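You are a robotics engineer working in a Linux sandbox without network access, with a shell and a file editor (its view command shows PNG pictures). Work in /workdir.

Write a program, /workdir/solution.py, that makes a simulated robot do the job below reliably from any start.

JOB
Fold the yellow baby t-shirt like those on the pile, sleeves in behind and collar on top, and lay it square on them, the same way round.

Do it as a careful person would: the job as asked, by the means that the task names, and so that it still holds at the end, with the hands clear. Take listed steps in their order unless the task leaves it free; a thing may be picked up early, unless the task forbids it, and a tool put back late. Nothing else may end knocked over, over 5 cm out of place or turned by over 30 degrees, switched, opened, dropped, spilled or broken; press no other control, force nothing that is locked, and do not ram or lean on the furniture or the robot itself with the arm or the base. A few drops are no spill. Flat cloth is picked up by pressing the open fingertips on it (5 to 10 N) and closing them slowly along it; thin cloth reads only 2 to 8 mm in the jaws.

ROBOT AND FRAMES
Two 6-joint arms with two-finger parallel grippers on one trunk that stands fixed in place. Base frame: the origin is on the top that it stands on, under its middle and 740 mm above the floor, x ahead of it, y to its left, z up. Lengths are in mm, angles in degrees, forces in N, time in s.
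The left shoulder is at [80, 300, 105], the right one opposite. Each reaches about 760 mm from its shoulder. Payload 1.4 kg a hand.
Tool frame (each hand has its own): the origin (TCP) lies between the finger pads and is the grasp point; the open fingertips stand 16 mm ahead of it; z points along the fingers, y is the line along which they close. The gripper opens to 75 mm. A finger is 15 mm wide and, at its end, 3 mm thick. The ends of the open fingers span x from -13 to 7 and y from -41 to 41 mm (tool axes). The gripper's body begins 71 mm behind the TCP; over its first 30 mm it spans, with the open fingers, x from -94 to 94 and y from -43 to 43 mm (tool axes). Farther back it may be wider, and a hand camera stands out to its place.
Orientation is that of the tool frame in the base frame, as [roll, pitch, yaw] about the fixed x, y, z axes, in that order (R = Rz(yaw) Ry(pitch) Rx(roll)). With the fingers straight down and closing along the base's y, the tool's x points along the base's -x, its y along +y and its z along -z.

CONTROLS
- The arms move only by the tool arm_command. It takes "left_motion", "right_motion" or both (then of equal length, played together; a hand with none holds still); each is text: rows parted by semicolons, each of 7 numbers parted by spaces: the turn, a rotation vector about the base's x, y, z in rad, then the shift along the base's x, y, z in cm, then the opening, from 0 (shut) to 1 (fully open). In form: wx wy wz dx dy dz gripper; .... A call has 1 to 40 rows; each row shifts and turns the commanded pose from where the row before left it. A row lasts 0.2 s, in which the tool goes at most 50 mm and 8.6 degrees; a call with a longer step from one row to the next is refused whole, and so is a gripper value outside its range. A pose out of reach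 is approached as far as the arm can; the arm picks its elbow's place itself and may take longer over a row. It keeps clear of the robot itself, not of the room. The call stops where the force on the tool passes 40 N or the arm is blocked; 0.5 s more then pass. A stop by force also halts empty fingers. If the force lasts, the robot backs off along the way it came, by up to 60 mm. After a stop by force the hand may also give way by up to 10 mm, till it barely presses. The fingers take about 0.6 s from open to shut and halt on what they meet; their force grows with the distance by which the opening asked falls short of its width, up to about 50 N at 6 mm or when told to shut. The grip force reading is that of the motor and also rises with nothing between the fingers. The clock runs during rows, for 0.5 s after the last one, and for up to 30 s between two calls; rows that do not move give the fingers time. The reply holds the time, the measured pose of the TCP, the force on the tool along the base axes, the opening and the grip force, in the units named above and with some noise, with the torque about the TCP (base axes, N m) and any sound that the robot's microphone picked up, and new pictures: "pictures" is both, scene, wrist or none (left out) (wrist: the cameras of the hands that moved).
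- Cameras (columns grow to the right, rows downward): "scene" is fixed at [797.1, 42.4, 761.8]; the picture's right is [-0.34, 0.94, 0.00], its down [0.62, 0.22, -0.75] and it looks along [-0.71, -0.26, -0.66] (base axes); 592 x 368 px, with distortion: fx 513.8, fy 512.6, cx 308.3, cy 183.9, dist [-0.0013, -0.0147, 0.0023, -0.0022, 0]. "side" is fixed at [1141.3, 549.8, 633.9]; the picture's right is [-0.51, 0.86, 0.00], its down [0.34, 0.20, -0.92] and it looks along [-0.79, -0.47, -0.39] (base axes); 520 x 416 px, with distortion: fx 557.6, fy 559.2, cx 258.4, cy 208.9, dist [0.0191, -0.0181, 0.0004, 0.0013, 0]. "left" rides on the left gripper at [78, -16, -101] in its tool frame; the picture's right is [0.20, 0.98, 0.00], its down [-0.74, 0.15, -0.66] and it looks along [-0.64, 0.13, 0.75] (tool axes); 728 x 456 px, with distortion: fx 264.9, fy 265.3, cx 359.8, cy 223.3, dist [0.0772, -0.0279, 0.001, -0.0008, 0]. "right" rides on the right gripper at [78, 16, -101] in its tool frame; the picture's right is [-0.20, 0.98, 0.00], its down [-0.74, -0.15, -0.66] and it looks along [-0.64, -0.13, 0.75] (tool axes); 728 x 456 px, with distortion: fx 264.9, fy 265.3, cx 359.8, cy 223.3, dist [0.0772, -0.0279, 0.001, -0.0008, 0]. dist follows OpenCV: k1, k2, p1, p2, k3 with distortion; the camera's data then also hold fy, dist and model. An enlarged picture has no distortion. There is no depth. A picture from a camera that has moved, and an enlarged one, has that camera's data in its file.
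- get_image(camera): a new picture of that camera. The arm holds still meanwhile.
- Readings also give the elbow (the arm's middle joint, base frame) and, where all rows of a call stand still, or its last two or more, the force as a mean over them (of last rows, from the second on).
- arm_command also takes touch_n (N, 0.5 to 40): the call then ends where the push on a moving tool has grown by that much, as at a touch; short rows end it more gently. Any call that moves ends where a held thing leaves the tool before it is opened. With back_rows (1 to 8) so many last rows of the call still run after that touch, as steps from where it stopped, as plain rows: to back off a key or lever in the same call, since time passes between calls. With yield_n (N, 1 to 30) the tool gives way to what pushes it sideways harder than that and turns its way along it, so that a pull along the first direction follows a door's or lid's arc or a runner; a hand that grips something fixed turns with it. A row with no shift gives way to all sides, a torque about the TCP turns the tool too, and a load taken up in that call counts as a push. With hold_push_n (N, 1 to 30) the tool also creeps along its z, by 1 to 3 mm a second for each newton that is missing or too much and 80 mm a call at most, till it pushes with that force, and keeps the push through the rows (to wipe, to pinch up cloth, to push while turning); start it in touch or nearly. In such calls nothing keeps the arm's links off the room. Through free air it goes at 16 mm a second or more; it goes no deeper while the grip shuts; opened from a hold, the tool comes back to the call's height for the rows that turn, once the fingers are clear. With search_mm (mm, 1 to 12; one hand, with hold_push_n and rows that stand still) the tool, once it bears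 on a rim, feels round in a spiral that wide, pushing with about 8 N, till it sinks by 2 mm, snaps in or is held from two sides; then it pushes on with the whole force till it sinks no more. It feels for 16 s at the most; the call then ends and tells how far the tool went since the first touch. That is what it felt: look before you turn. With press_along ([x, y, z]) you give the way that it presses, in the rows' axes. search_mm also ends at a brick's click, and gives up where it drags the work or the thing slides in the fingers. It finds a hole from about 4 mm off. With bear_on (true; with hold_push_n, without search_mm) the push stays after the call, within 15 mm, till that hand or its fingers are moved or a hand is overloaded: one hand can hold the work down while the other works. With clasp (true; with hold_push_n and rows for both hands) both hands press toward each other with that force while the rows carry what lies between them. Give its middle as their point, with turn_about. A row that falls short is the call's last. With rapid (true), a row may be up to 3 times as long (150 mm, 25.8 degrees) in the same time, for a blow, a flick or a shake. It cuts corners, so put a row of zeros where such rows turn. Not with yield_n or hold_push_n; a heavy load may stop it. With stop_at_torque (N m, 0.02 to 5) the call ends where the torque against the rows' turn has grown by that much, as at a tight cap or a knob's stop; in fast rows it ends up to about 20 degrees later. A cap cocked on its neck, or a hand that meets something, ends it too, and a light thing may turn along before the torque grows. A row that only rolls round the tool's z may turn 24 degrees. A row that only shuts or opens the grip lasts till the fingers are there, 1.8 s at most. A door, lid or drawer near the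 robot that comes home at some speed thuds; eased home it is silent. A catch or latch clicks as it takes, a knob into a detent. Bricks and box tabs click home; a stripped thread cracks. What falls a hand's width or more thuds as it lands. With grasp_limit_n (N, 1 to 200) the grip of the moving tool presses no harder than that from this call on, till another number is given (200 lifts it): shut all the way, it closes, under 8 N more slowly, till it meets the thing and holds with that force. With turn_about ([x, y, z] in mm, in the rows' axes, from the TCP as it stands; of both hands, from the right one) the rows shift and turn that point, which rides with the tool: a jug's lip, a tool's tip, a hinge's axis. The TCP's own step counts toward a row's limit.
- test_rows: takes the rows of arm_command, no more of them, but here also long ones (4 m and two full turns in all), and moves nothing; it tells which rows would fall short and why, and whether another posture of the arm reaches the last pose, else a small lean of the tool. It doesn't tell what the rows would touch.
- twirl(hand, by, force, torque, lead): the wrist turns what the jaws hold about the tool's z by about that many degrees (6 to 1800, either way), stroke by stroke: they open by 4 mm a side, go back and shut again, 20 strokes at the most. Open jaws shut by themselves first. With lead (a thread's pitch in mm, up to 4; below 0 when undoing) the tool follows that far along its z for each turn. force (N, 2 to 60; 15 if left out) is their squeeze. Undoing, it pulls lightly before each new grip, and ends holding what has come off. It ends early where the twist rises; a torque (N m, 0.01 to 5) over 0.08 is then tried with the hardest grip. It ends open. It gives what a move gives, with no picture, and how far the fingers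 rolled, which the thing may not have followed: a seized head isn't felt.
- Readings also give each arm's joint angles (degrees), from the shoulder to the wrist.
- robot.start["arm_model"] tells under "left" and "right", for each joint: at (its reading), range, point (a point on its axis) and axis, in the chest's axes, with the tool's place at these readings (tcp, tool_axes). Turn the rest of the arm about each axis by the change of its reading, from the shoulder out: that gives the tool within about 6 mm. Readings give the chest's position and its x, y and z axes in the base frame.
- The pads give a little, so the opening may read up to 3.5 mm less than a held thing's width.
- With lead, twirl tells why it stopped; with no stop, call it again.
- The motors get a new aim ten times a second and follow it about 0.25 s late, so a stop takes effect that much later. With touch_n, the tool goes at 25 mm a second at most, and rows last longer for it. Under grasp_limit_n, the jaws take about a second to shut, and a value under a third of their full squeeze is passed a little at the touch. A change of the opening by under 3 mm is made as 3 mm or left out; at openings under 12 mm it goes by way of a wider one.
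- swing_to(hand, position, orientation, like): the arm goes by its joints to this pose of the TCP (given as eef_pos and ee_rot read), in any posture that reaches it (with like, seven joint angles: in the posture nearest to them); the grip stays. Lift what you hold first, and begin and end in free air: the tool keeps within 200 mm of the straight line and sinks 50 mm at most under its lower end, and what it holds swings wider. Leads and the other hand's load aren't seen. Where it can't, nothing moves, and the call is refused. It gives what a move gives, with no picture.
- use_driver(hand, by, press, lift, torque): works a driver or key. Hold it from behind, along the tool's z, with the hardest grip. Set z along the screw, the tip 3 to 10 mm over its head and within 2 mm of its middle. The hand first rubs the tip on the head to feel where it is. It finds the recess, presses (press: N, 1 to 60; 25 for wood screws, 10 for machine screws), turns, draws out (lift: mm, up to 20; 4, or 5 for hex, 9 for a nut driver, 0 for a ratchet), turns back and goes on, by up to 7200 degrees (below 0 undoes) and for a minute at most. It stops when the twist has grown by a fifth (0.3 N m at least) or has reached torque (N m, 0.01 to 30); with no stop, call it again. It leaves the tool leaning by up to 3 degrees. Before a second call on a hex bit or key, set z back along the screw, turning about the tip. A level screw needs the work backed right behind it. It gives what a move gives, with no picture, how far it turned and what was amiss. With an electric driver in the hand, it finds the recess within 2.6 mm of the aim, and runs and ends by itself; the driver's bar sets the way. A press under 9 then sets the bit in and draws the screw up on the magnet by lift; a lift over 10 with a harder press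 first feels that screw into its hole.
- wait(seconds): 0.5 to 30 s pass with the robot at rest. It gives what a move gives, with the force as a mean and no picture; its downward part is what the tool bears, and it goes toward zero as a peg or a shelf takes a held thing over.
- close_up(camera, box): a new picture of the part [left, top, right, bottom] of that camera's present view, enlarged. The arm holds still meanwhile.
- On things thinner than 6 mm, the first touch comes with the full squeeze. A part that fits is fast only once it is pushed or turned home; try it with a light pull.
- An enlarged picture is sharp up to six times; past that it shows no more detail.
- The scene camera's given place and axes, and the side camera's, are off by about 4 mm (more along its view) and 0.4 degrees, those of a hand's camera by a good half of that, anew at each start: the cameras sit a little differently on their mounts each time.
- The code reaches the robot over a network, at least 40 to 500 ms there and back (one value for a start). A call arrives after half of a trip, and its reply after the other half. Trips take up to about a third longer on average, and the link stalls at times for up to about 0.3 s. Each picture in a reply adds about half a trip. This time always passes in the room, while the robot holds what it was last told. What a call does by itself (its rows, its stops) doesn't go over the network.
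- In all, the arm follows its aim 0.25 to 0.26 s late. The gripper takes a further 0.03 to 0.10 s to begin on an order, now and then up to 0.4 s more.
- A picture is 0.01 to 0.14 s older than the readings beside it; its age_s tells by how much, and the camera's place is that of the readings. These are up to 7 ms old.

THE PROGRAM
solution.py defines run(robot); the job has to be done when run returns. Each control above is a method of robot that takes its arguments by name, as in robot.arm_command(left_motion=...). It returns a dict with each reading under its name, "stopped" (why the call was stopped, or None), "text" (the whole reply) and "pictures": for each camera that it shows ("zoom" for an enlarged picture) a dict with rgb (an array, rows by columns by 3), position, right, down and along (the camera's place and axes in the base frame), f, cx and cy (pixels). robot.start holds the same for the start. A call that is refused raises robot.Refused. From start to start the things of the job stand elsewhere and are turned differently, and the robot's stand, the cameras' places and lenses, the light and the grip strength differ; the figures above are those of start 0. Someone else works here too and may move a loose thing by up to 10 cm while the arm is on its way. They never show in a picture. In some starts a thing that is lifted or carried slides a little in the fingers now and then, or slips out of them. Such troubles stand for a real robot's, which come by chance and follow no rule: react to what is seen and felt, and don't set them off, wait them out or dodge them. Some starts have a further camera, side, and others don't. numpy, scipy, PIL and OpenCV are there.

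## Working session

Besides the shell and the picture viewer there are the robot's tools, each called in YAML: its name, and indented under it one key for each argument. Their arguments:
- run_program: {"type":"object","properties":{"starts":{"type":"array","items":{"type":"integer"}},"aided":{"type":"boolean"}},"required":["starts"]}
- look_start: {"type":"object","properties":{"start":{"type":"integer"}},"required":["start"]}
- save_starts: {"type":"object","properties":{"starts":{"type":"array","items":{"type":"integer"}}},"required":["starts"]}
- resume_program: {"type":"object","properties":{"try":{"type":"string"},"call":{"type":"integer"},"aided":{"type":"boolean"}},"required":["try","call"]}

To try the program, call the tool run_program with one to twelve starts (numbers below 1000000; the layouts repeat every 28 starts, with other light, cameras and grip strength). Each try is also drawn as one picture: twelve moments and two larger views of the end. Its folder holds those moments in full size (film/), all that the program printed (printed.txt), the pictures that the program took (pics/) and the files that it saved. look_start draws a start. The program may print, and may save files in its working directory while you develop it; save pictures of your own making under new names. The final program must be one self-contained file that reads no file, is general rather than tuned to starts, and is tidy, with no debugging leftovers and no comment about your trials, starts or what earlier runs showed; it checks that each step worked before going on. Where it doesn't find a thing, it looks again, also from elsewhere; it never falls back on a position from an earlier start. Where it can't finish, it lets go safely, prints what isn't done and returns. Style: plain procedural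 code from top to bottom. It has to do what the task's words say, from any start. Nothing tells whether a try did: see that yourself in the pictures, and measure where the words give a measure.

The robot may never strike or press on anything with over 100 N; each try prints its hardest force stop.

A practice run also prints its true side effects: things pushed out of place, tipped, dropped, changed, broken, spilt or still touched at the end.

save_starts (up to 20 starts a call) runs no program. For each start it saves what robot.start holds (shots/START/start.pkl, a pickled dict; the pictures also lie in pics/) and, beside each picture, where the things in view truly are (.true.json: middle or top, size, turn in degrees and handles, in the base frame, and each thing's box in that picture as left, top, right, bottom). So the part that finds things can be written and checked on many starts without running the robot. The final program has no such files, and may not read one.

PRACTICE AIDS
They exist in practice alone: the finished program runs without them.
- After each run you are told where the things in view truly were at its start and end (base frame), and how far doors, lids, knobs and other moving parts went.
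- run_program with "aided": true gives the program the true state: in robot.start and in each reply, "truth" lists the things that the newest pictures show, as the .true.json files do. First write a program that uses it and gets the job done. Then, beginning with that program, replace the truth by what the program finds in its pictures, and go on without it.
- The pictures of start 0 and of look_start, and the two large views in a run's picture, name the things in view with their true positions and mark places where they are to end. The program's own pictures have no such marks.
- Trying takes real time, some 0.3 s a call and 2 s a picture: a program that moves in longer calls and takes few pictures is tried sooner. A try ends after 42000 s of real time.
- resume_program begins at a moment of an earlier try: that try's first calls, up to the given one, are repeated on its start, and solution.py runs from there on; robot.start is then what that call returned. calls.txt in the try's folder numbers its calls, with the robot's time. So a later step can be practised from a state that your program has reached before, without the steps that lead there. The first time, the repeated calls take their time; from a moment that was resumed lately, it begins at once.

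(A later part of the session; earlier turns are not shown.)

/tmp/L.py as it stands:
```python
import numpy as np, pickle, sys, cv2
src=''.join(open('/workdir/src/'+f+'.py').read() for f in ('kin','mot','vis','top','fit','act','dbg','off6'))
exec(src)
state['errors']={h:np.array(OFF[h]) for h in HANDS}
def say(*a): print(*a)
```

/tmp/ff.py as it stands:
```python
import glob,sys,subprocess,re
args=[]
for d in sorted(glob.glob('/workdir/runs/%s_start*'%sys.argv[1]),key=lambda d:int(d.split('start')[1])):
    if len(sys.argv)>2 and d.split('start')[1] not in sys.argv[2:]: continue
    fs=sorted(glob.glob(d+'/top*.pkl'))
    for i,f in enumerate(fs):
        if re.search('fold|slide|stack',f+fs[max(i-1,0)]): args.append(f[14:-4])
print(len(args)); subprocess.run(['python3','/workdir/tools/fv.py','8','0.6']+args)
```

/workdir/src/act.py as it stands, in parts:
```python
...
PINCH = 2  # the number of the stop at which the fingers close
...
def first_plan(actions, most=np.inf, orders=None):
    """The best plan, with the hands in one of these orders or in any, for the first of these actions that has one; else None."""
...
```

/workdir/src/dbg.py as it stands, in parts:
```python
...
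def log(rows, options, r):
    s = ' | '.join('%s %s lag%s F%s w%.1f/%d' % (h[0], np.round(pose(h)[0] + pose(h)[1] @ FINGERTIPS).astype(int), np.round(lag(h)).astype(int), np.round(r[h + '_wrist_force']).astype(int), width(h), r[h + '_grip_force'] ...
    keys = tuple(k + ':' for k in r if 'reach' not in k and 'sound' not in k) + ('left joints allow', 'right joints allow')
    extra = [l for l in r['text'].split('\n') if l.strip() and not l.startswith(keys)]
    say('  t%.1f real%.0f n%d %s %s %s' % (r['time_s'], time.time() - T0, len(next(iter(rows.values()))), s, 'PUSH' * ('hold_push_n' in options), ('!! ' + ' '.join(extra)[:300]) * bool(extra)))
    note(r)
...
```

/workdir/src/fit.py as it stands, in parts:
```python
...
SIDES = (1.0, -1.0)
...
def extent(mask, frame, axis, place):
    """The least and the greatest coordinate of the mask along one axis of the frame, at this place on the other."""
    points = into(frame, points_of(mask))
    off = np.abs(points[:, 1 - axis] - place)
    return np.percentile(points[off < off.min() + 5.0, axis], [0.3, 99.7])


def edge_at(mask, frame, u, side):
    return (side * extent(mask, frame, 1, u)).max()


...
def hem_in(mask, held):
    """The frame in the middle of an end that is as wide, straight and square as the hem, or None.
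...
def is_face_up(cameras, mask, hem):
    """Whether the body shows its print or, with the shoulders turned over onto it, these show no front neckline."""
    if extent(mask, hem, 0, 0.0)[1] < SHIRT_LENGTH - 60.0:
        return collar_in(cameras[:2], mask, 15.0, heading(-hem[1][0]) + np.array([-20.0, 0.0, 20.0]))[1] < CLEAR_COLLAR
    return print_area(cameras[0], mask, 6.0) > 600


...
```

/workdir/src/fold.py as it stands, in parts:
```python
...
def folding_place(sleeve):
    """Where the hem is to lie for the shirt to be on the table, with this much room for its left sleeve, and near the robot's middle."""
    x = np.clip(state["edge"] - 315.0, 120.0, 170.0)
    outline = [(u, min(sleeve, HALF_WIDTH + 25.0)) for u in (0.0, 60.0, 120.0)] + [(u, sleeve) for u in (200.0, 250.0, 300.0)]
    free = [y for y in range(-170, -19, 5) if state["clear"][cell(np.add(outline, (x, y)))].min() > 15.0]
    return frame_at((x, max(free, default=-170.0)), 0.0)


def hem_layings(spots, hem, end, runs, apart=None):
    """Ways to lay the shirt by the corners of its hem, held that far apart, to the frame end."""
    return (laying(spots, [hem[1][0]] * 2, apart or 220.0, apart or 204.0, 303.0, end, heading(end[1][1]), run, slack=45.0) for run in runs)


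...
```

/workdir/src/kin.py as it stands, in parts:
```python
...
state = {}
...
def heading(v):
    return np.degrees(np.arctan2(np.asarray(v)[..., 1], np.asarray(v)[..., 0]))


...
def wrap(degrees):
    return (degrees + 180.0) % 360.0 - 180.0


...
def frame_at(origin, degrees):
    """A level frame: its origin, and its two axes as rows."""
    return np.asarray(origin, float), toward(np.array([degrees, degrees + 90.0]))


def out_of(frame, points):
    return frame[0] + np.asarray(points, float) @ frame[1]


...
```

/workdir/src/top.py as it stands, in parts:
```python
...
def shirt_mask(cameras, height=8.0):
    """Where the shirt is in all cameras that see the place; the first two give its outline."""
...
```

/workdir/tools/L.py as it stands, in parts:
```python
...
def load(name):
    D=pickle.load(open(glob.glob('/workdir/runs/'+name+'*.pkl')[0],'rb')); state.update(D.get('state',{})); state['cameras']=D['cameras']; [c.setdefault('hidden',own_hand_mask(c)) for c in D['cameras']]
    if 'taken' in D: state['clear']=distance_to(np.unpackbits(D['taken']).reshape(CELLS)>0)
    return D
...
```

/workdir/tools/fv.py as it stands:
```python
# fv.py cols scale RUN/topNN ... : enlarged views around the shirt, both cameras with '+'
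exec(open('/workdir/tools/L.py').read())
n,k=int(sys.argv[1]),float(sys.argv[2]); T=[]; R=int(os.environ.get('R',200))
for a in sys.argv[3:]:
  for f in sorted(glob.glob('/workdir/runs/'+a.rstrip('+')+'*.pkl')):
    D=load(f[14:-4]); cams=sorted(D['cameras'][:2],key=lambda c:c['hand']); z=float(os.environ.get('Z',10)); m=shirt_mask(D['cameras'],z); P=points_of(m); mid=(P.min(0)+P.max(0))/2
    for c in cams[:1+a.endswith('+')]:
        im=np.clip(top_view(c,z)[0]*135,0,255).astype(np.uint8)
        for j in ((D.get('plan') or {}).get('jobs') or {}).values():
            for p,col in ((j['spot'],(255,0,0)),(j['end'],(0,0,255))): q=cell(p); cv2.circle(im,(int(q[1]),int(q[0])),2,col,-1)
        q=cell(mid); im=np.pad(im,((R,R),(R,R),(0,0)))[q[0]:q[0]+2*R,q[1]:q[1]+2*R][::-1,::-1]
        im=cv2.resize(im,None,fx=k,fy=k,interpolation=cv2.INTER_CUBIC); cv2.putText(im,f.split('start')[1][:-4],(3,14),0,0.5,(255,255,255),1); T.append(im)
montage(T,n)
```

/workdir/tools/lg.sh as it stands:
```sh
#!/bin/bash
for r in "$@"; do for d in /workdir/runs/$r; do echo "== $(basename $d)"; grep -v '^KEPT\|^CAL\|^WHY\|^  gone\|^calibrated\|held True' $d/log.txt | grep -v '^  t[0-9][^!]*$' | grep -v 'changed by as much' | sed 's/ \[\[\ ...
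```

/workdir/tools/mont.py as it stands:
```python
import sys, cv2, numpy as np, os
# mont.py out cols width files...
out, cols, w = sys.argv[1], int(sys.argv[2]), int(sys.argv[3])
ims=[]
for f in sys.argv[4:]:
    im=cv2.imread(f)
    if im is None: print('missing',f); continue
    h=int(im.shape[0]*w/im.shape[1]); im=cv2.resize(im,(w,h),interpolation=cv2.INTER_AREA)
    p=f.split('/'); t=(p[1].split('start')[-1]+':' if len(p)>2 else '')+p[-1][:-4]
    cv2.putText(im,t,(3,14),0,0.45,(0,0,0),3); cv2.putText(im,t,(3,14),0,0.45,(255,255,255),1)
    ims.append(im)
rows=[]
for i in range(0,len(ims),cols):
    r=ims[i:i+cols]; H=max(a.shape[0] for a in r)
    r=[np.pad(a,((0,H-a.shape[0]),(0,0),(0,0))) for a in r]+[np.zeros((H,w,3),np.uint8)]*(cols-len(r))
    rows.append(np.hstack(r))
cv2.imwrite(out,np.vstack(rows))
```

```bash
cd /workdir; ls tools; cat tools/ed.py tools/L.py tools/tf3.py tools/hf.py tools/fs.sh tools/pm.sh tools/sum.sh; ls runs | tail -30; nproc; free -g
```

```text
L.py
ac.py
b.py
cal.py
cam.py
cat2.py
col.py
ed.py
errors.json
ev.py
feas.py
ff.py
fitcol.py
fs.sh
fv.py
grip.py
hf.py
hh.py
hov.py
hv.py
lab.sh
lab2.sh
last.sh
lg.sh
m0.py
m1.py
manh.py
mkres.py
mock.py
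mont.py
nk.py
nk2.py
nk3.py
piles.json
pm.sh
recal.py
rv.py
sf.py
sum.sh
sv.py
tc.py
tf.py
tf2.py
tf3.py
tw.py
var.py
wr.py
wr2.py
import os; os.chdir('/workdir')
def sub(f,*pairs):
    s=open('src/'+f.replace('.py','')+'.py').read()
    for a,b in zip(pairs[::2],pairs[1::2]):
        assert s.count(a)==1,(f,a,s.count(a)); s=s.replace(a,b)
    open('src/'+f.replace('.py','')+'.py','w').write(s)
def cut(f,a,b,new):
    s=open('src/'+f.replace('.py','')+'.py').read(); i=s.index(a); j=s.index(b,i) if b else len(s); open('src/'+f.replace('.py','')+'.py','w').write(s[:i]+new+s[j:])
import numpy as np, pickle, sys, cv2, glob, json, os
exec(''.join(open('/workdir/src/'+f+'.py').read() for f in ('kin','mot','vis','top','fit','act','fold','dbg','off6')))
state['errors']={h:np.array(OFF[h]) for h in HANDS}
state.update(apart=14., steps=0, edge=485., farthest=725., least=300., pile=frame_at((291,194),182), held=[], grey={}, clear=np.full(CELLS,999.)); state['pile size']=np.array([160.,150])
def say(*a): print(*[round(float(x), 2) if isinstance(x, (float, np.floating)) else x for x in a])
def load(name):
    D=pickle.load(open(glob.glob('/workdir/runs/'+name+'*.pkl')[0],'rb')); state.update(D.get('state',{})); state['cameras']=D['cameras']; [c.setdefault('hidden',own_hand_mask(c)) for c in D['cameras']]
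    if 'taken' in D: state['clear']=distance_to(np.unpackbits(D['taken']).reshape(CELLS)>0)
    return D
def montage(T,n,out='a'):
    T=list(T)
    while len(T)%n: T.append(0*T[0])
    cv2.imwrite('/workdir/view/%s.png'%out,np.vstack([np.hstack(T[i:i+n]) for i in range(0,len(T),n)])[:,:,::-1])
# table flip, then lay onto the pile
exec(open('/workdir/tools/feas.py').read())
import multiprocessing as mp
def hov(plan,goal):
    if not plan: return None
    j=plan['jobs']['left']; return round(into(goal,j['stops'][j['marks'][7],:2])[0]),round(plan['cost'])
def job(p):
    setup(p); out=[p[0],p[1:3]]
    m=box(frame_at((310,-35),-3),(0,165),(-73,73)); pk=packet_in(m,0)[0]
    for h in map(float,sys.argv[1:]):
        g=frame_at((min(state['edge']-145,310.),lane(110.)),h)
        out.append(hov(first_plan(turnings(m,pk,165.,True,g),180.),g))
        m2=box(g,(-84,84),(-76,76)); w=partial(turnings,m2,packet_in(m2,h)[0],162.,False,state['pile'])
        out.append(hov(first_plan(w(),180.) or first_plan(w()),state['pile']))
    return out
for o in mp.Pool(2).map(job,[p for p in PILES if p[0] in (2,4,5,10,11,12,16,17,24,25,27)]): print(*o)
exec(open('/workdir/tools/feas.py').read())
for p in [p for p in PILES if p[2]<0]:
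  setup(p)
  for dh in (-10,0,10):
    g=frame_at((310.0, lane(110.0)), 165.0+dh); mask=box(g,(-90,90),(-80,80)); packet,size,fill=packet_in(mask,165.)
    plan=first_plan(haulings(packet,state['pile']))
    if plan:
        for h,j in plan['jobs'].items():
            P,A=plan['routes'][h]; m=j['marks']; y=A[:,:,1]*np.sign(A[PINCH,:2,1]@j['inward']); tw=wrap(heading(y)-heading(j['inward'])-j['stops'][:,3])
            print(p[0],h,round(plan['cost']),tw[m],j['stops'][-1,3].round())
    else: print(p[0],None)
#!/bin/bash
# folding story
cd /workdir; for a in "$@"; do for d in runs/$a; do echo "== ${d#*start}"; grep -v '^  t' $d/log.txt | grep 'flat?\|held \[\|edges\|SLIDE\|SIDE\|PACKET\|MOVED\|SPREAD\|HEM\|held False\|MISSED' | awk '/SPREAD/{printf "S";last="";next} /^HEM/{printf (/up/?"U":"H");last="";next} /flat\?/{last=$0; sub(/.*sleeves/," sl",last); next} {if(last){printf "%s;",last; last=""}; printf "%s;",$0}' | sed 's/\.\([] ,]\)/\1/g; s/  */ /g; s/\[ /[/g; s/ \[[01], [01], [01], [01]\]//g; s/MISSED /M/g; s/ edges / e/g; s/ held / h/g; s/SLIDE \[[^]]*\] \[[^]]*\]/SLIDE/g'"; s/[(]'\(.\)[a-z]*', '\(.\)[a-z]*'[)]/\1\2/g; s/SIDE 1.0 .rb, ls./LEFT/g; s/SIDE -1.0 .lb, rs./RIGHT/g"; echo; done; done
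#!/bin/bash
# pile movements
cd /workdir; for a in "$@"; do for d in runs/$a; do echo -n "${d#*start}: "; grep '^  pile \|^PACKET\|^SPREAD\|^HEM\|^SLIDE\|^SIDE\|^HALF' $d/log.txt | python3 -c "
import sys,re
p=None;a='';o=[];n=0
for l in sys.stdin:
    if 'pile' in l:
        q=list(map(float,re.findall(r'-?[\d.]+',l)[:3]))
        if p and abs(q[0]-p[0])+abs(q[1]-p[1])>9:o.append('%d%s(%d,%d,%d)'%(n,a,q[0]-p[0],q[1]-p[1],(q[2]-p[2]+180)%360-180))
        p=q;a=''
    else:a+=l[:2];n+=1
print(*o)"; done; done | grep '('
#!/bin/bash
# compact story of runs
cd /workdir; W=130 tools/lg.sh "$@" | grep -v '  pile \[\|^EDGE' | sed 's/\.\([] ,]\)/\1/g; s/  */ /g; s/^SPREAD.*)\] /SP /; s/ True 430.0//; s/^ t[0-9].*!! /!!/; s/\[ /[/g; s/-0\b/0/g; s/widths //; s/short //; s/sleeves //; s/ \[[01], [01], [01], [01]\]//'"; s/[(]'\(.\)[a-z]*', '\(.\)[a-z]*'[)]/\1\2/g" | awk '/^==/{printf "\n%s\n",$0;next}{printf "%s;",$0}' | cut -c1-${C:-2600}
069_start119
069_start120
069_start125
069_start130
069_start131
069_start137
070_start144
070_start149
070_start150
070_start151
070_start152
070_start154
070_start155
070_start156
070_start157
070_start160
070_start163
070_start164
071_start161
071_start162
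071_start166
071_start167
071_start168
071_start171
071_start173
071_start175
071_start177
071_start180
071_start185
071_start187
2
               total        used        free      shared  buff/cache   available
Mem:               3           0           2           0           0           3
Swap:              0           0           0
```

```bash
cd /workdir; tools/sum.sh '071*' 2>/dev/null | cut -c1-260 | head -60; grep -h -E "^(HEM|SPREAD|  flat|MISSED|KEPT)" runs/071_start168/log.txt | cut -c1-200
```

```text
== 071_start161
SP 0;SP 0;SP 0;SP 368; span 400;HEM [419 -110] 178 up direct 195; span 211; flat? [161 -71] 1 [247 243 244 244] [-7 0 0 0 -8] [167 166]; edges [161 -71] 1.2 neck;HEM [161 -73] 1 direct 199; span 210; flat? [175 -86] 2 [251 251 251 252] [0 0 0 0 -10] [154 172];
== 071_start162
SP 0;MISSED right;MISSED right;MISSED right;SP 0;SP 0;SP 375; span 398; flat? [428 -135] 180 [250 249 251 252] [44 66 57 70 45] [201 204];HEM [428 -134] -179 turn 202; span 208; flat? [309 24] -90 [250 251 252 251] [-7 -10 -10 -7 -9] [172 159]; edges [309 24] 
== 071_start166
SP 0;SP 378; span 398; flat? [386 -141] 180 [246 244 248 257] [82 103 95 101 79] [205 200];HEM [385 -138] -179 turn 197; span 211; flat? [305 20] -88 [249 250 251 254] [-7 -5 -7 -9 -7] [159 164]; edges [305 20] -88.1 neck;HEM [303 20] -88 direct 200; span 212;
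== 071_start167
SP 0;SP 381; span 403; flat? [417 -39] -176 [249 250 254 255] [69 87 75 84 60] [200 201];HEM [417 -36] -176 turn 201; span 213; flat? [307 21] -89 [252 252 253 254] [-8 -8 -8 -9 -9] [157 161]; edges [307 21] -88.9 neck;HEM [305 21] -90 direct 204; span 212; fl
== 071_start168
SP 0;SP 0;SP 397; span 404;SP 409; span 403;HEM [398 -175] -178 up turn 197; span 194; flat? [311 29] -86 [238 244 248 246] [15 -8 -15 -10 -7] [158 158]; edges [311 29] -85.1 neck;HEM [308 29] -88 turn 190; span 216; flat? [306 20] -89 [244 244 244 246] [-4 -1
== 071_start171
SP 0;SP 365; span 397; flat? [395 -108] -177 [245 249 250 252] [84 101 93 94 71] [200 196];HEM [395 -109] -176 turn 195; span 209; flat? [308 26] -88 [254 254 253 256] [-6 -7 -7 -5 -5] [157 162]; edges [308 26] -87.7 neck;HEM [307 25] -88 direct 206; span 209;
== 071_start173
SP 0;SP 350; span 396;SP 351; span 398; flat? [400 -115] 179 [246 243 242 241] [75 95 92 95 76] [189 179];HEM [400 -116] -179 turn 199; span 209; flat? [306 22] -90 [248 247 245 245] [-12 -3 -5 1 5] [150 174]; edges [306 22] -90.8 neck;HEM [303 22] -89 direct 
== 071_start175
SP 0;SP 0;SP 359;MISSED right; span 381; flat? [422 -104] -169 [245 245 248 249] [38 22 15 6 -1] [204 193];HEM [422 -102] -169 turn 198; span 206; flat? [309 20] -88 [252 253 252 253] [-2 -5 -9 -5 -12] [155 173]; edges [309 20] -87.1 neck;HEM [304 20] -88 dire
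== 071_start177
SP 0;MISSED right;MISSED right;MISSED right;SP 0;SP 0;MISSED right;MISSED right;MISSED right;SP 0;SP 314;MISSED right;MISSED right;MISSED right;SP 0;SP 337; span 360;HEM [397 -52] -170 up direct 197; span 213; flat? [167 -97] 1 [249 243 246 248] [0 0 0 0 0] [1
== 071_start180
SP 0;SP 371; span 399; flat? [420 -156] -177 [254 254 256 256] [67 84 72 81 56] [199 204];HEM [420 -157] -176 turn 206; span 213; flat? [290 24] -90 [254 255 256 256] [-11 -14 -14 -12 -12] [140 173];HEM [286 24] -90 direct 205; span 212; flat? [137 -129] 3 [24
== 071_start185
SP 0;MISSED right;MISSED right;MISSED right;SP 0;SP 372; span 402; flat? [398 -158] -177 [249 251 253 256] [80 98 88 93 70] [206 199];HEM [398 -160] -176 turn 200; span 208; flat? [310 27] -90 [247 251 252 253] [-9 -10 -9 -5 -7] [163 154]; edges [310 27] -88.5
== 071_start187
SP 0;SP 0;SP 339; span 383; flat? [397 -72] -172 [245 249 250 251] [55 53 40 51 34] [208 184];HEM [397 -69] -173 turn 195; span 211;!!le; flat? [306 26] -87 [254 253 254 255] [-1 -1 -4 1 -8] [156 173]; edges [306 26] -85.1 neck;HEM [301 26] -88 direct 206; spa
SPREAD [(array([ 300., -190.]), 96)] 0 True 430.0
KEPT top01_spread t 72.9 area 22018 cost 17 [[[265, -237, 1], [231, -218, 1], [189, -289, 1], [300, -176, 23]], [310, -307, 8], 88]
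SPREAD [(array([ 272., -294.]), 103)] 0 True 430.0
KEPT top02_spread t 97.9 area 26181 cost 15 [[[290, -65, 2], [342, -145, 2], [279, -292, 1], [324, 20, 7]], [352, -168, 28], 52]
SPREAD [(array([ 311., -385.]), 97), (array([303.,  12.]), 78)] 397 True 430.0
KEPT top03_spread t 122.5 area 43547 cost 150 [[[295, -368, 2], [266, -182, 2], [312, 5, 8], [381, -294, 2]], [368, -191, 18], 37]
SPREAD [(array([ 415., -298.]), 92), (array([181.,  37.]), 99)] 409 True 430.0
KEPT top04_spread t 153.2 area 66211 cost 144 [[[189, -370, 2], [318, -198, 2], [187, 34, 11], [419, -287, 8]], [362, -82, 2], 23]
HEM [ 398. -175.] -178 up turn 197
KEPT top05_lay_by_hem t 183.8 area 62692 cost 157 [[[402, -300, 4], [396, -57, 2], [198, 36, 9], [209, -358, 13]], [265, -162, 6], 23]
  flat? [311.  29.] -86 widths [238. 244. 248. 246.] short [ 15.  -8. -15. -10.  -7.] sleeves [158. 158.]
HEM [308.  29.] -88  turn 190
KEPT top06_lay_by_hem t 217.8 area 80192 cost 48 [[[196, 16, 16], [420, 27, 18], [463, -199, 1], [180, -218, 1]], [342, -302, 2], 33]
  flat? [306.  20.] -89 widths [244. 244. 244. 246.] short [ -4. -11. -13. -13. -18.] sleeves [172. 195.]
HEM [308.  20.] -89  turn 198
KEPT top07_lay_by_hem t 250.8 area 87018 cost 48 [[[186, 24, 13], [427, 18, 15], [470, -219, -4], [129, -227, 1]], [319, -312, 2], 28]
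  flat? [310.  23.] -88 widths [240. 247. 246. 245.] short [ -3.  -8.  -9.  -0. -17.] sleeves [168. 145.]
HEM [308.  23.] -90  turn 193
KEPT top08_lay_by_hem t 286.8 area 82979 cost 48 [[[186, 23, 10], [429, 21, 9], [435, -258, 16], [188, -191, 1]], [324, -303, 2], 33]
  flat? [316.  32.] -91 widths [247. 248. 250. 250.] short [ -4.  -7. -10.   2. -14.] sleeves [169. 159.]
HEM [312.  32.] -92  turn 198
KEPT top09_lay_by_hem t 321.5 area 85138 cost 49 [[[192, 36, 7], [431, 34, 10], [432, -248, 16], [164, -181, 1]], [318, -292, 6], 30]
  flat? [310.  29.] -91 widths [249. 249. 249. 248.] short [ -1.  -5.  -8.  -9. -10.] sleeves [168. 150.]
HEM [305.  30.] -92  direct 199
KEPT top10_lay_by_hem t 355.2 area 83960 cost 228 [[[184, 34, 2], [422, 27, 6], [420, -250, 14], [171, -184, 1]], [303, -297, 2], 29]
  flat? [ 142. -143.] -1 widths [245. 244. 246. 250.] short [-0. -0. -0. -0. -0.] sleeves [150. 158.]
KEPT top11_fold_side t 385.8 area 84423 cost 46 [[[134, -259, 9], [157, -27, 4], [424, -39, 13], [356, -281, 1]], [473, -146, -2], 29]
KEPT top12_slide t 411.6 area 65727 cost 3 [[[134, -268, 9], [141, -136, 14], [419, -129, 19], [356, -281, 1]], [465, -135, 2], 42]
KEPT top13_fold_side t 433.5 area 68632 cost 31 [[[134, -152, 9], [152, -22, 10], [427, -33, 18], [388, -244, 7]], [471, -42, 1], 41]
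SPREAD [(array([ 137., -106.]), 87), (array([458.,  17.]), 95)] 344 True 430.0
KEPT top14_spread t 469.4 area 43327 cost 273 [[[128, -75, 16], [150, -36, 10], [424, -47, 18], [382, -48, 23]], [466, -63, 2], 39]
```

```bash
cd /workdir; cat tools/feas.py tools/ff.py; cat tools/piles.json | head -c 1500; echo; grep -h -E "^(HEM|SPREAD|  flat|MISSED|KEPT)" runs/071_start185/log.txt runs/071_start173/log.txt | cut -c1-110
```

```text
exec(open('/workdir/tools/L.py').read())
import time
R=[(0,122),(195,122),(195,162),(250,190),(295,103),(325,43),(315,0)]
SHIRT=np.array(R+[(u,-v) for u,v in R[::-1]],float)
def poly(frame,P): return cv2.fillPoly(np.zeros(CELLS,np.uint8),[np.round(out_of(frame,P)-CORNER)[:,::-1].astype(np.int32)],1)>0
def clipv(P,lo,hi): return np.c_[P[:,0],np.clip(P[:,1],lo,hi)]
PILES=[p for p in json.load(open('/workdir/tools/piles.json')) if len(p)>1]
def setup(p):
    state['pile']=frame_at(p[1:3],p[3]+90); state['pile size']=np.array([166.,152]); state['edge']=p[1]+200 if p[2]>0 else FARTHEST; state['farthest']=FARTHEST+150*(p[2]>0)
    state['clear']=(distance_to(box(state['pile'],(-65,65),(-60,60)))-15).clip(0)
    if p[2]<0: state['clear']=np.minimum(state['clear'],distance_to(box(frame_at((421,227),8),(-105,105),(-120,120))))
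state['errors']={h:np.zeros(15) for h in HANDS}
# feasibility of side and half folds on saved states
exec(open('/workdir/tools/L.py').read())
import re, multiprocessing as mp
def job(d):
    out=[]; L=open(d+'/log.txt').read().split('\n')
    for i,l in enumerate(L):
        g=re.match(r'  edges \[ *(-?\d+)\. +(-?\d+)\.\] (\S+)',l)
        if g: frame=frame_at((float(g[1]),float(g[2])),float(g[3]))
        if l.startswith('SIDE'): side=float(l.split()[1])
        if l.startswith('KEPT') and l.split()[1].endswith(('fold_side','fold')):
            D=load(d[14:]+'/'+l.split()[1]); m=shirt_mask(D['cameras'],9.)
            if 'side' in l.split()[1]:
                p=first_plan(side_folds(m,frame,side,list(ROWS)),np.inf,[HANDS[::-int(side)]]); q=p and replanned(p,side_folds(m,frame,side,list(ROWS),28.))
                out.append('%s %d>%s/%s'%('LR'[side<0],D['plan']['cost'],p and round(p['cost']),q and round(q['cost'])))
            else:
                p=first_plan(half_folds(box(frame,(0,150),(-64,64))|box(frame,(150,322),(-73,73)),frame))
                out.append('H %d>%s gap %s'%(D['plan']['cost'],p and round(p['cost']),p and round(length(p['jobs']['left']['spot']-p['jobs']['right']['spot']))))
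    return d[-3:]+' '+'; '.join(out)
for o in mp.Pool(2).map(job,sorted(glob.glob('/workdir/runs/'+sys.argv[1]))): print(o)
[[0, 265, 149, 90], [1, 275, 183, 97], [2, 259, 213, 91], [3, 320, 184, 92], [4, 232, 225, 95], [5, 239, 199, 91], [6, 275, 166, 95], [7, 125, -557, -89], [8, 270, 173, 87], [9, 288, 192, 90], [10, 223, 217, 90], [11, 244, 263, 98], [12, 224, 141, 90], [13, 300, 166, 94], [14, 186, -504, -82], [15, 287, 167, 95], [16, 300, 190, 89], [17, 270, 141, 95], [18, 275, 144, 87], [19, 139, -537, -86], [20, 302, 163, 85], [21, 306, 208, 90], [22, 279, 180, 96], [23], [24, 276, 258, 96], [25, 237, 199, 90], [26, 328, 161, 92], [27, 252, 256, 95]]
SPREAD [(array([ 324., -328.]), 81)] 0 True 430.0
KEPT top01_spread t 47.1 area 22507 cost 14 [[[294, -202, 1], [259, -188, 1], [228, -264, 1], [319, -137, 24]]
MISSED right
MISSED right
MISSED right
SPREAD [(array([ 352., -132.]), 70)] 0 True 430.0
KEPT top02_spread t 75.1 area 24940 cost 22 [[[292, -194, 1], [256, -182, 1], [225, -260, 1], [341, -139, 1]],
SPREAD [(array([ 337., -350.]), 104), (array([319.,  22.]), 84)] 372 True 430.0
KEPT top03_spread t 99.9 area 37860 cost 63 [[[228, -195, 1], [319, -287, 2], [345, -343, 6], [310, 15, 1]], [
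  flat? [ 398. -158.] -177 widths [249. 251. 253. 256.] short [80. 98. 88. 93. 70.] sleeves [206. 199.]
HEM [ 398. -160.] -176  turn 200
KEPT top04_lay_by_hem t 127.0 area 63249 cost 48 [[[397, -34, 2], [403, -279, 11], [192, -367, 9], [192, 24, 2
  flat? [310.  27.] -90 widths [247. 251. 252. 253.] short [ -9. -10.  -9.  -5.  -7.] sleeves [163. 154.]
HEM [307.  27.] -90  direct 198
KEPT top05_lay_by_hem t 157.2 area 85282 cost 180 [[[187, 26, 12], [431, 32, 15], [456, -198, 1], [180, -202, 
SPREAD [(array([438.,  35.]), 95), (array([ 172., -214.]), 111)] 364 True 430.0
KEPT top06_spread t 193.5 area 74767 cost 75 [[[169, -206, 5], [165, -24, 9], [446, 14, 1], [383, -248, 1]], [
SPREAD [(array([ 395., -273.]), 96), (array([174.,  22.]), 95)] 369 True 430.0
KEPT top07_spread t 220.1 area 58756 cost 56 [[[183, -362, 2], [262, -233, 2], [193, 23, 1], [399, -264, 8]], 
HEM [ 411. -158.] -179 up direct 194
KEPT top08_lay_by_hem t 247.6 area 64047 cost 64 [[[410, -281, 5], [417, -45, 2], [205, 32, 20], [202, -327, 1
  flat? [ 153. -137.] 4 widths [239. 233. 234. 233.] short [-0. -0. -0. -0. -4.] sleeves [157. 180.]
SPREAD [(array([479., -55.]), 132), (array([ 165., -253.]), 101)] 370 True 430.0
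KEPT top09_spread t 274.2 area 80391 cost 96 [[[163, -255, 8], [159, -27, 26], [384, 29, 1], [438, -291, 8]], 
SPREAD [(array([ 367., -207.]), 103), (array([157.,  17.]), 101)] 307 True 430.0
KEPT top10_spread t 304.6 area 51599 cost 67 [[[188, -357, 4], [353, -213, 3], [274, 39, 5], [336, -176, 20]],
  flat? [ 304. -264.] 103 widths [216. 200. 180. 165.] short [41. 48. 26. 22. -6.] sleeves [111. 118.]
HEM [ 304. -264.] 102  direct 169
KEPT top11_lay_by_hem t 336.1 area 54721 cost 189 [[[398, -243, 2], [211, -273, 14], [276, -40, 7], [367, -1, 
SPREAD [(array([441.,  33.]), 112), (array([ 178., -223.]), 94)] 367 True 430.0
KEPT top12_spread t 371.5 area 76327 cost 69 [[[176, -217, 10], [170, -60, 11], [441, -31, 8], [414, -263, 1]]
SPREAD [(array([ 383., -238.]), 91), (array([169.,  18.]), 100)] 334 True 430.0
KEPT top13_spread t 398.3 area 53450 cost 65 [[[178, -376, 8], [300, -193, 2], [218, -8, 16], [386, -230, 7]],
HEM [ 400. -137.] -179 up direct 197
KEPT top14_lay_by_hem t 426.8 area 61231 cost 60 [[[407, -258, 11], [400, -14, 4], [203, -24, 25], [204, -309,
SPREAD [(array([248., -36.]), 110)] 0 True 430.0
KEPT top01_spread t 52.9 area 21019 cost 19 [[[212, -88, 1], [180, -67, 1], [134, -135, 1], [250, -30, 24]], [
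SPREAD [(array([ 349., -312.]), 102), (array([303.,  36.]), 45)] 350 True 430.0
KEPT top02_spread t 81.2 area 33361 cost 21 [[[301, -184, 1], [342, -290, 2], [284, -267, 1], [313, 30, 16]], 
SPREAD [(array([ 384., -214.]), 102), (array([190.,  78.]), 76)] 351 True 430.0
KEPT top03_spread t 110.8 area 52737 cost 29 [[[308, -135, 15], [225, -271, 2], [391, -206, 6], [202, 74, 22]]
  flat? [ 400. -115.] 179 widths [246. 243. 242. 241.] short [75. 95. 92. 95. 76.] sleeves [189. 179.]
HEM [ 400. -116.] -179  turn 199
KEPT top04_lay_by_hem t 142.2 area 61458 cost 49 [[[401, 7, 9], [403, -241, 8], [212, -292, 14], [150, 68, 14]
  flat? [306.  22.] -90 widths [248. 247. 245. 245.] short [-12.  -3.  -5.   1.   5.] sleeves [150. 174.]
HEM [303.  22.] -89  direct 200
KEPT top05_lay_by_hem t 175.3 area 83441 cost 66 [[[183, 22, 10], [424, 26, 11], [453, -184, -3], [143, -224, 
  flat? [143. -95.] 5 widths [237. 236. 247. 248.] short [-0.  0.  0.  0.  0.] sleeves [155. 189.]
KEPT top06_slide t 207.0 area 82167 cost 2 [[[146, -211, 14], [153, 24, 9], [347, 76, 1], [399, -249, 5]], [45
KEPT top07_fold_side t 226.9 area 83265 cost 21 [[[128, -200, 11], [147, 36, 5], [348, 76, 1], [377, -254, 5]]
KEPT top08_slide t 256.1 area 67164 cost 2 [[[128, -199, 11], [138, -62, 17], [342, -31, 29], [377, -254, 5]],
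KEPT top09_fold_side t 279.9 area 68232 cost 24 [[[138, -157, 11], [137, -10, 17], [345, 27, 21], [393, -211, 
SPREAD [(array([127.,  15.]), 102), (array([ 439., -110.]), 91)] 337 True 430.0
KEPT top10_spread t 318.6 area 45821 cost 40 [[[120, -79, 20], [137, -24, 18], [343, 23, 22], [381, -60, 31]],
SPREAD [(array([358., -74.]), 100), (array([ 187., -284.]), 86)] 271 True 430.0
KEPT top11_spread t 350.2 area 45768 cost 48 [[[231, -42, 1], [161, 61, 14], [361, -84, 10], [269, -182, 11]],
HEM [420. -61.] -171 up direct 189
KEPT top12_lay_by_hem t 382.0 area 60058 cost 48 [[[445, -178, 2], [387, 59, 5], [200, 66, 13], [233, -116, 3]
  flat? [124. -92.] -4 widths [247. 244. 244. 243.] short [-0. -0. -0.  0. 12.] sleeves [182. 199.]
SPREAD [(array([ 440., -206.]), 143), (array([136.,  28.]), 100)] 384 True 430.0
KEPT top13_spread t 412.8 area 86864 cost 21 [[[122, -207, 16], [131, 26, 10], [381, 71, 2], [373, -305, 3]], 
```

```bash
cd /workdir; cp -r src old/src071b; cat > tools/hl.py <<'E'
# feasibility of direct hem lays on saved states
exec(open('/workdir/tools/L.py').read())
import multiprocessing as mp
def job(name):
    D=load(name); mask=shirt_mask(D['cameras']); hem=hem_in(mask,state['held']); up=is_face_up(D['cameras'],mask,hem)
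    spots=[]
    for side in SIDES[::-1] if up else SIDES:
        v = side * (edge_at(mask, hem, 24.0, side) - 24.0)
        spots.append(out_of(hem, (extent(mask, hem, 0, v)[0] + 22.0, v)))
    out=[name, folding_place(200.)[0], state['edge'], state['errors']['right'][:9].round(1).tolist()]
    for x in (158.,175.,195.):
        row=[]
        for y in (-145.,-125.,-105.):
            p=first_plan(hem_layings(spots,hem,frame_at((x,y),0.),(368.,340.)))
            row.append(p and round(p['cost']))
        out.append((x,row))
    return out
for o in mp.Pool(2).map(job,sys.argv[1:]): print(*o)
E
time python3 tools/hl.py 071_start168/top05 071_start168/top06 071_start168/top08 071_start185/top05 071_start180/top04
```

```text
071_start168/top05 [ 144. -145.] 459.0 [0.6, 0.5, 0.6, 4.3, -0.8, 2.0, 21.7, -2.6, -5.2] (158.0, [None, 132, 62]) (175.0, [137, 83, 48]) (195.0, [77, 53, 46])
071_start168/top06 [ 144. -145.] 459.0 [0.6, 0.5, 0.6, 4.3, -0.8, 2.0, 21.7, -2.6, -5.2] (158.0, [None, 148, 90]) (175.0, [160, 95, 79]) (195.0, [99, 74, 57])
071_start168/top08 [ 144. -145.] 459.0 [0.6, 0.5, 0.6, 4.3, -0.8, 2.0, 21.7, -2.6, -5.2] (158.0, [None, 150, 87]) (175.0, [172, 102, 79]) (195.0, [99, 65, 62])
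071_start185/top05 [ 164. -135.] 479.0 [0.4, 0.6, -0.2, 2.2, -1.1, 2.8, 9.2, -1.4, -6.1] (158.0, [None, 251, 129]) (175.0, [233, 164, 119]) (195.0, [191, 182, 140])
071_start180/top04 [ 120. -130.] 422.0 [0.2, 0.6, -0.4, 2.2, -0.6, -0.3, 8.9, 0.6, -6.0] (158.0, [None, 113, 82]) (175.0, [120, 85, 72]) (195.0, [87, 62, 58])
real	4m57.936s
user	9m42.376s
sys	0m0.334s
```

```bash
cd /workdir; python3 tools/mont.py view/a.png 3 600 runs/071_start185/top06*.png runs/071_start185/top09*.png runs/071_start185/top12*.png runs/071_start173/top13*.png runs/071_start173/top10*.png runs/071_start168/top14*.png
```

```text
(no output)
```

View /workdir/view/a.png

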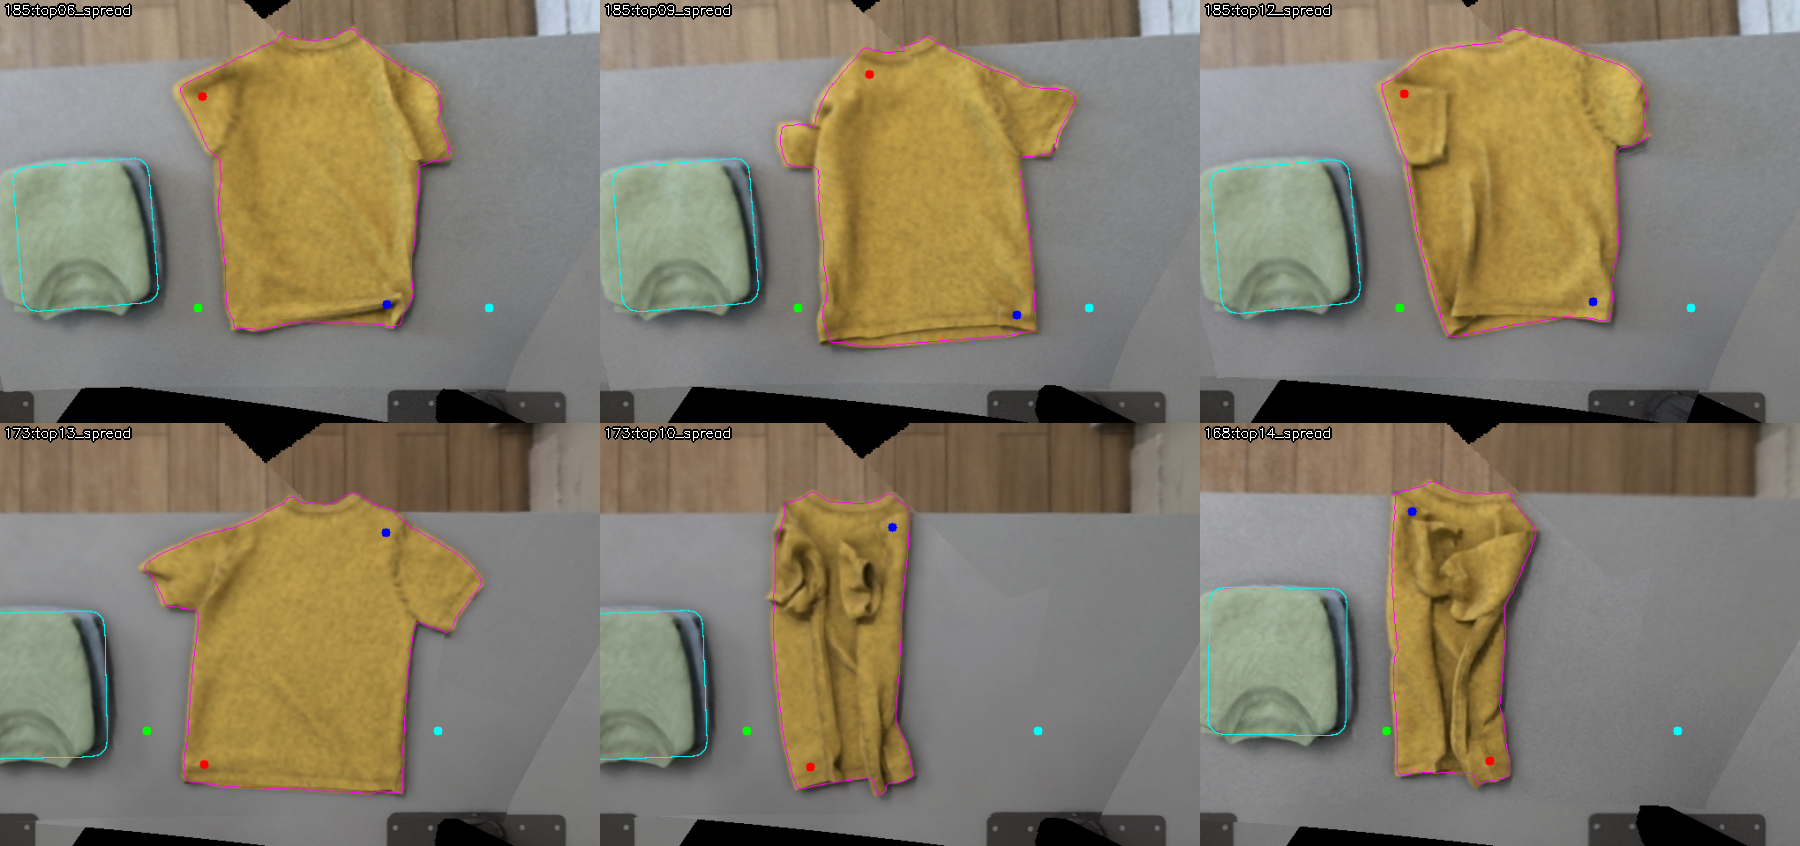

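```bash
cd /workdir; cat > tools/hl.py <<'E'
# feasibility of direct hem lays on saved states
exec(open('/workdir/tools/L.py').read())
import multiprocessing as mp
def job(name):
    D=load(name); mask=shirt_mask(D['cameras']); hem=hem_in(mask,state['held'])
    if not hem: return [name,'no hem']
    up=is_face_up(D['cameras'],mask,hem)
    spots=[]
    for side in SIDES[::-1] if up else SIDES:
        v = side * (edge_at(mask, hem, 24.0, side) - 24.0)
        spots.append(out_of(hem, (extent(mask, hem, 0, v)[0] + 22.0, v)))
    x,y=folding_place(200.)[0]; y=np.clip(y,-135,-25); x=max(x+25,158,85-.7*y)
    out=[name, x,y, state['edge'],np.array(spots).ravel()]
    for run in (368.,350.,330.):
            p=first_plan(hem_layings(spots,hem,frame_at((x,y),0.),(run,)))
            out.append(p and round(p['cost']))
            if p and run!=350:
                for h,j in p['jobs'].items():
                    P,A=p['routes'][h]; m=j['marks']; yy=A[:,:,1]*np.sign(A[PINCH,:2,1]@j['inward']); tw=wrap(heading(yy)-heading(j['inward'])-j['stops'][:,3])
                    out+=['\n   ',h,tw[m],np.degrees(np.arccos(-A[m,2,2]))]
    return out
for o in mp.Pool(2).map(job,sys.argv[1:]): print(*o)
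E
time python3 tools/hl.py 071_start168/top06 071_start185/top05 071_start185/top09 071_start173/top13; grep -h -A3 "^HEM.*direct" runs/07[01]*/log.txt | grep KEPT | sed 's/.*cost \([0-9]*\).*/\1/' | sort -n | tr '\n' ' '
```

```text
071_start168/top06 179.5 -135.0 459.0 [406.  12. 216.   2.] 102 
    left [-13. -14. -31. -28. -22.   2.  -8. -33. -40.] [28. 29. 34. 40. 43. 60. 47. 27. 25.] 
    right [ -6.  -6.  -4. -15. -14. -11.  -5.  -3.  -3.] [29. 30. 34. 44. 44. 45. 26. 11. 21.] 102 97 
    left [24. 23. 13.  4.  3. 16.  8. 15. 19.] [ 2.  7. 31. 46. 46. 61. 43. 24. 26.] 
    right [-3. -2.  4. -9. -8. -1.  3. -3. -7.] [21. 24. 30. 47. 49. 46. 33.  1. 19.]
071_start185/top05 189.0 -135.0 479.0 [408.   4. 210.   5.] 174 
    left [-27. -27. -25. -28. -24.  -3. -16. -39. -49.] [15. 16. 33. 38. 42. 59. 46. 26. 25.] 
    right [ -41.  -43.  -70. -131. -140. -145. -145. -130. -140.] [ 8.  8. 29. 41. 41. 42. 26. 13. 17.] 167 176 
    left [-29. -29. -27. -28. -25.  -8. -19. -39. -48.] [14. 15. 34. 38. 41. 54. 44. 26. 24.] 
    right [ -45.  -48.  -82. -136. -150. -161. -153. -132. -141.] [11. 10. 29. 41. 41. 40. 26. 11. 16.]
071_start185/top09 189.0 -135.0 479.0 [ 172.  -39.  183. -229.] None None None
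071_start173/top13 158 -90.0 440.0 [ 153.    6.  144. -193.] None None None
32 32 33 33 34 34 35 37 40 43 44 44 44 46 48 48 49 50 50 51 53 53 55 55 55 57 58 60 64 66 68 83 85 158 180 189 228 
real	1m11.054s
user	2m18.266s
sys	0m0.288s
```

```bash
cd /workdir; python3 - <<'E'
import glob,collections
C=collections.defaultdict(collections.Counter)
for f in sorted(glob.glob('runs/06[6-9]*/log.txt')+glob.glob('runs/07*/log.txt')):
    kind=None;n=0;prev=''
    for l in open(f):
        if l.startswith(('SPREAD','HEM','SIDE','HALF','PACKET','SLIDE')): prev=l
        if l.startswith('KEPT') or l.startswith('END'):
            if kind: C[kind][n]+=1
            kind=l.split()[1][6:] if l.startswith('KEPT') else None; n=0
            if kind=='spread': kind+='1' if ')] 0 ' in prev else '2'
        if l.startswith('MISSED'): n+=1
for k,c in C.items(): print(k,sorted(c.items()))
E
```

```text
spread1 [(0, 155), (1, 2), (3, 35)]
spread2 [(0, 186), (1, 1), (3, 7)]
lay_by_hem [(0, 160)]
fold_side [(0, 126)]
slide [(0, 77)]
fold [(0, 54)]
stack [(0, 108)]
end [(0, 89)]
run [(0, 1)]
```

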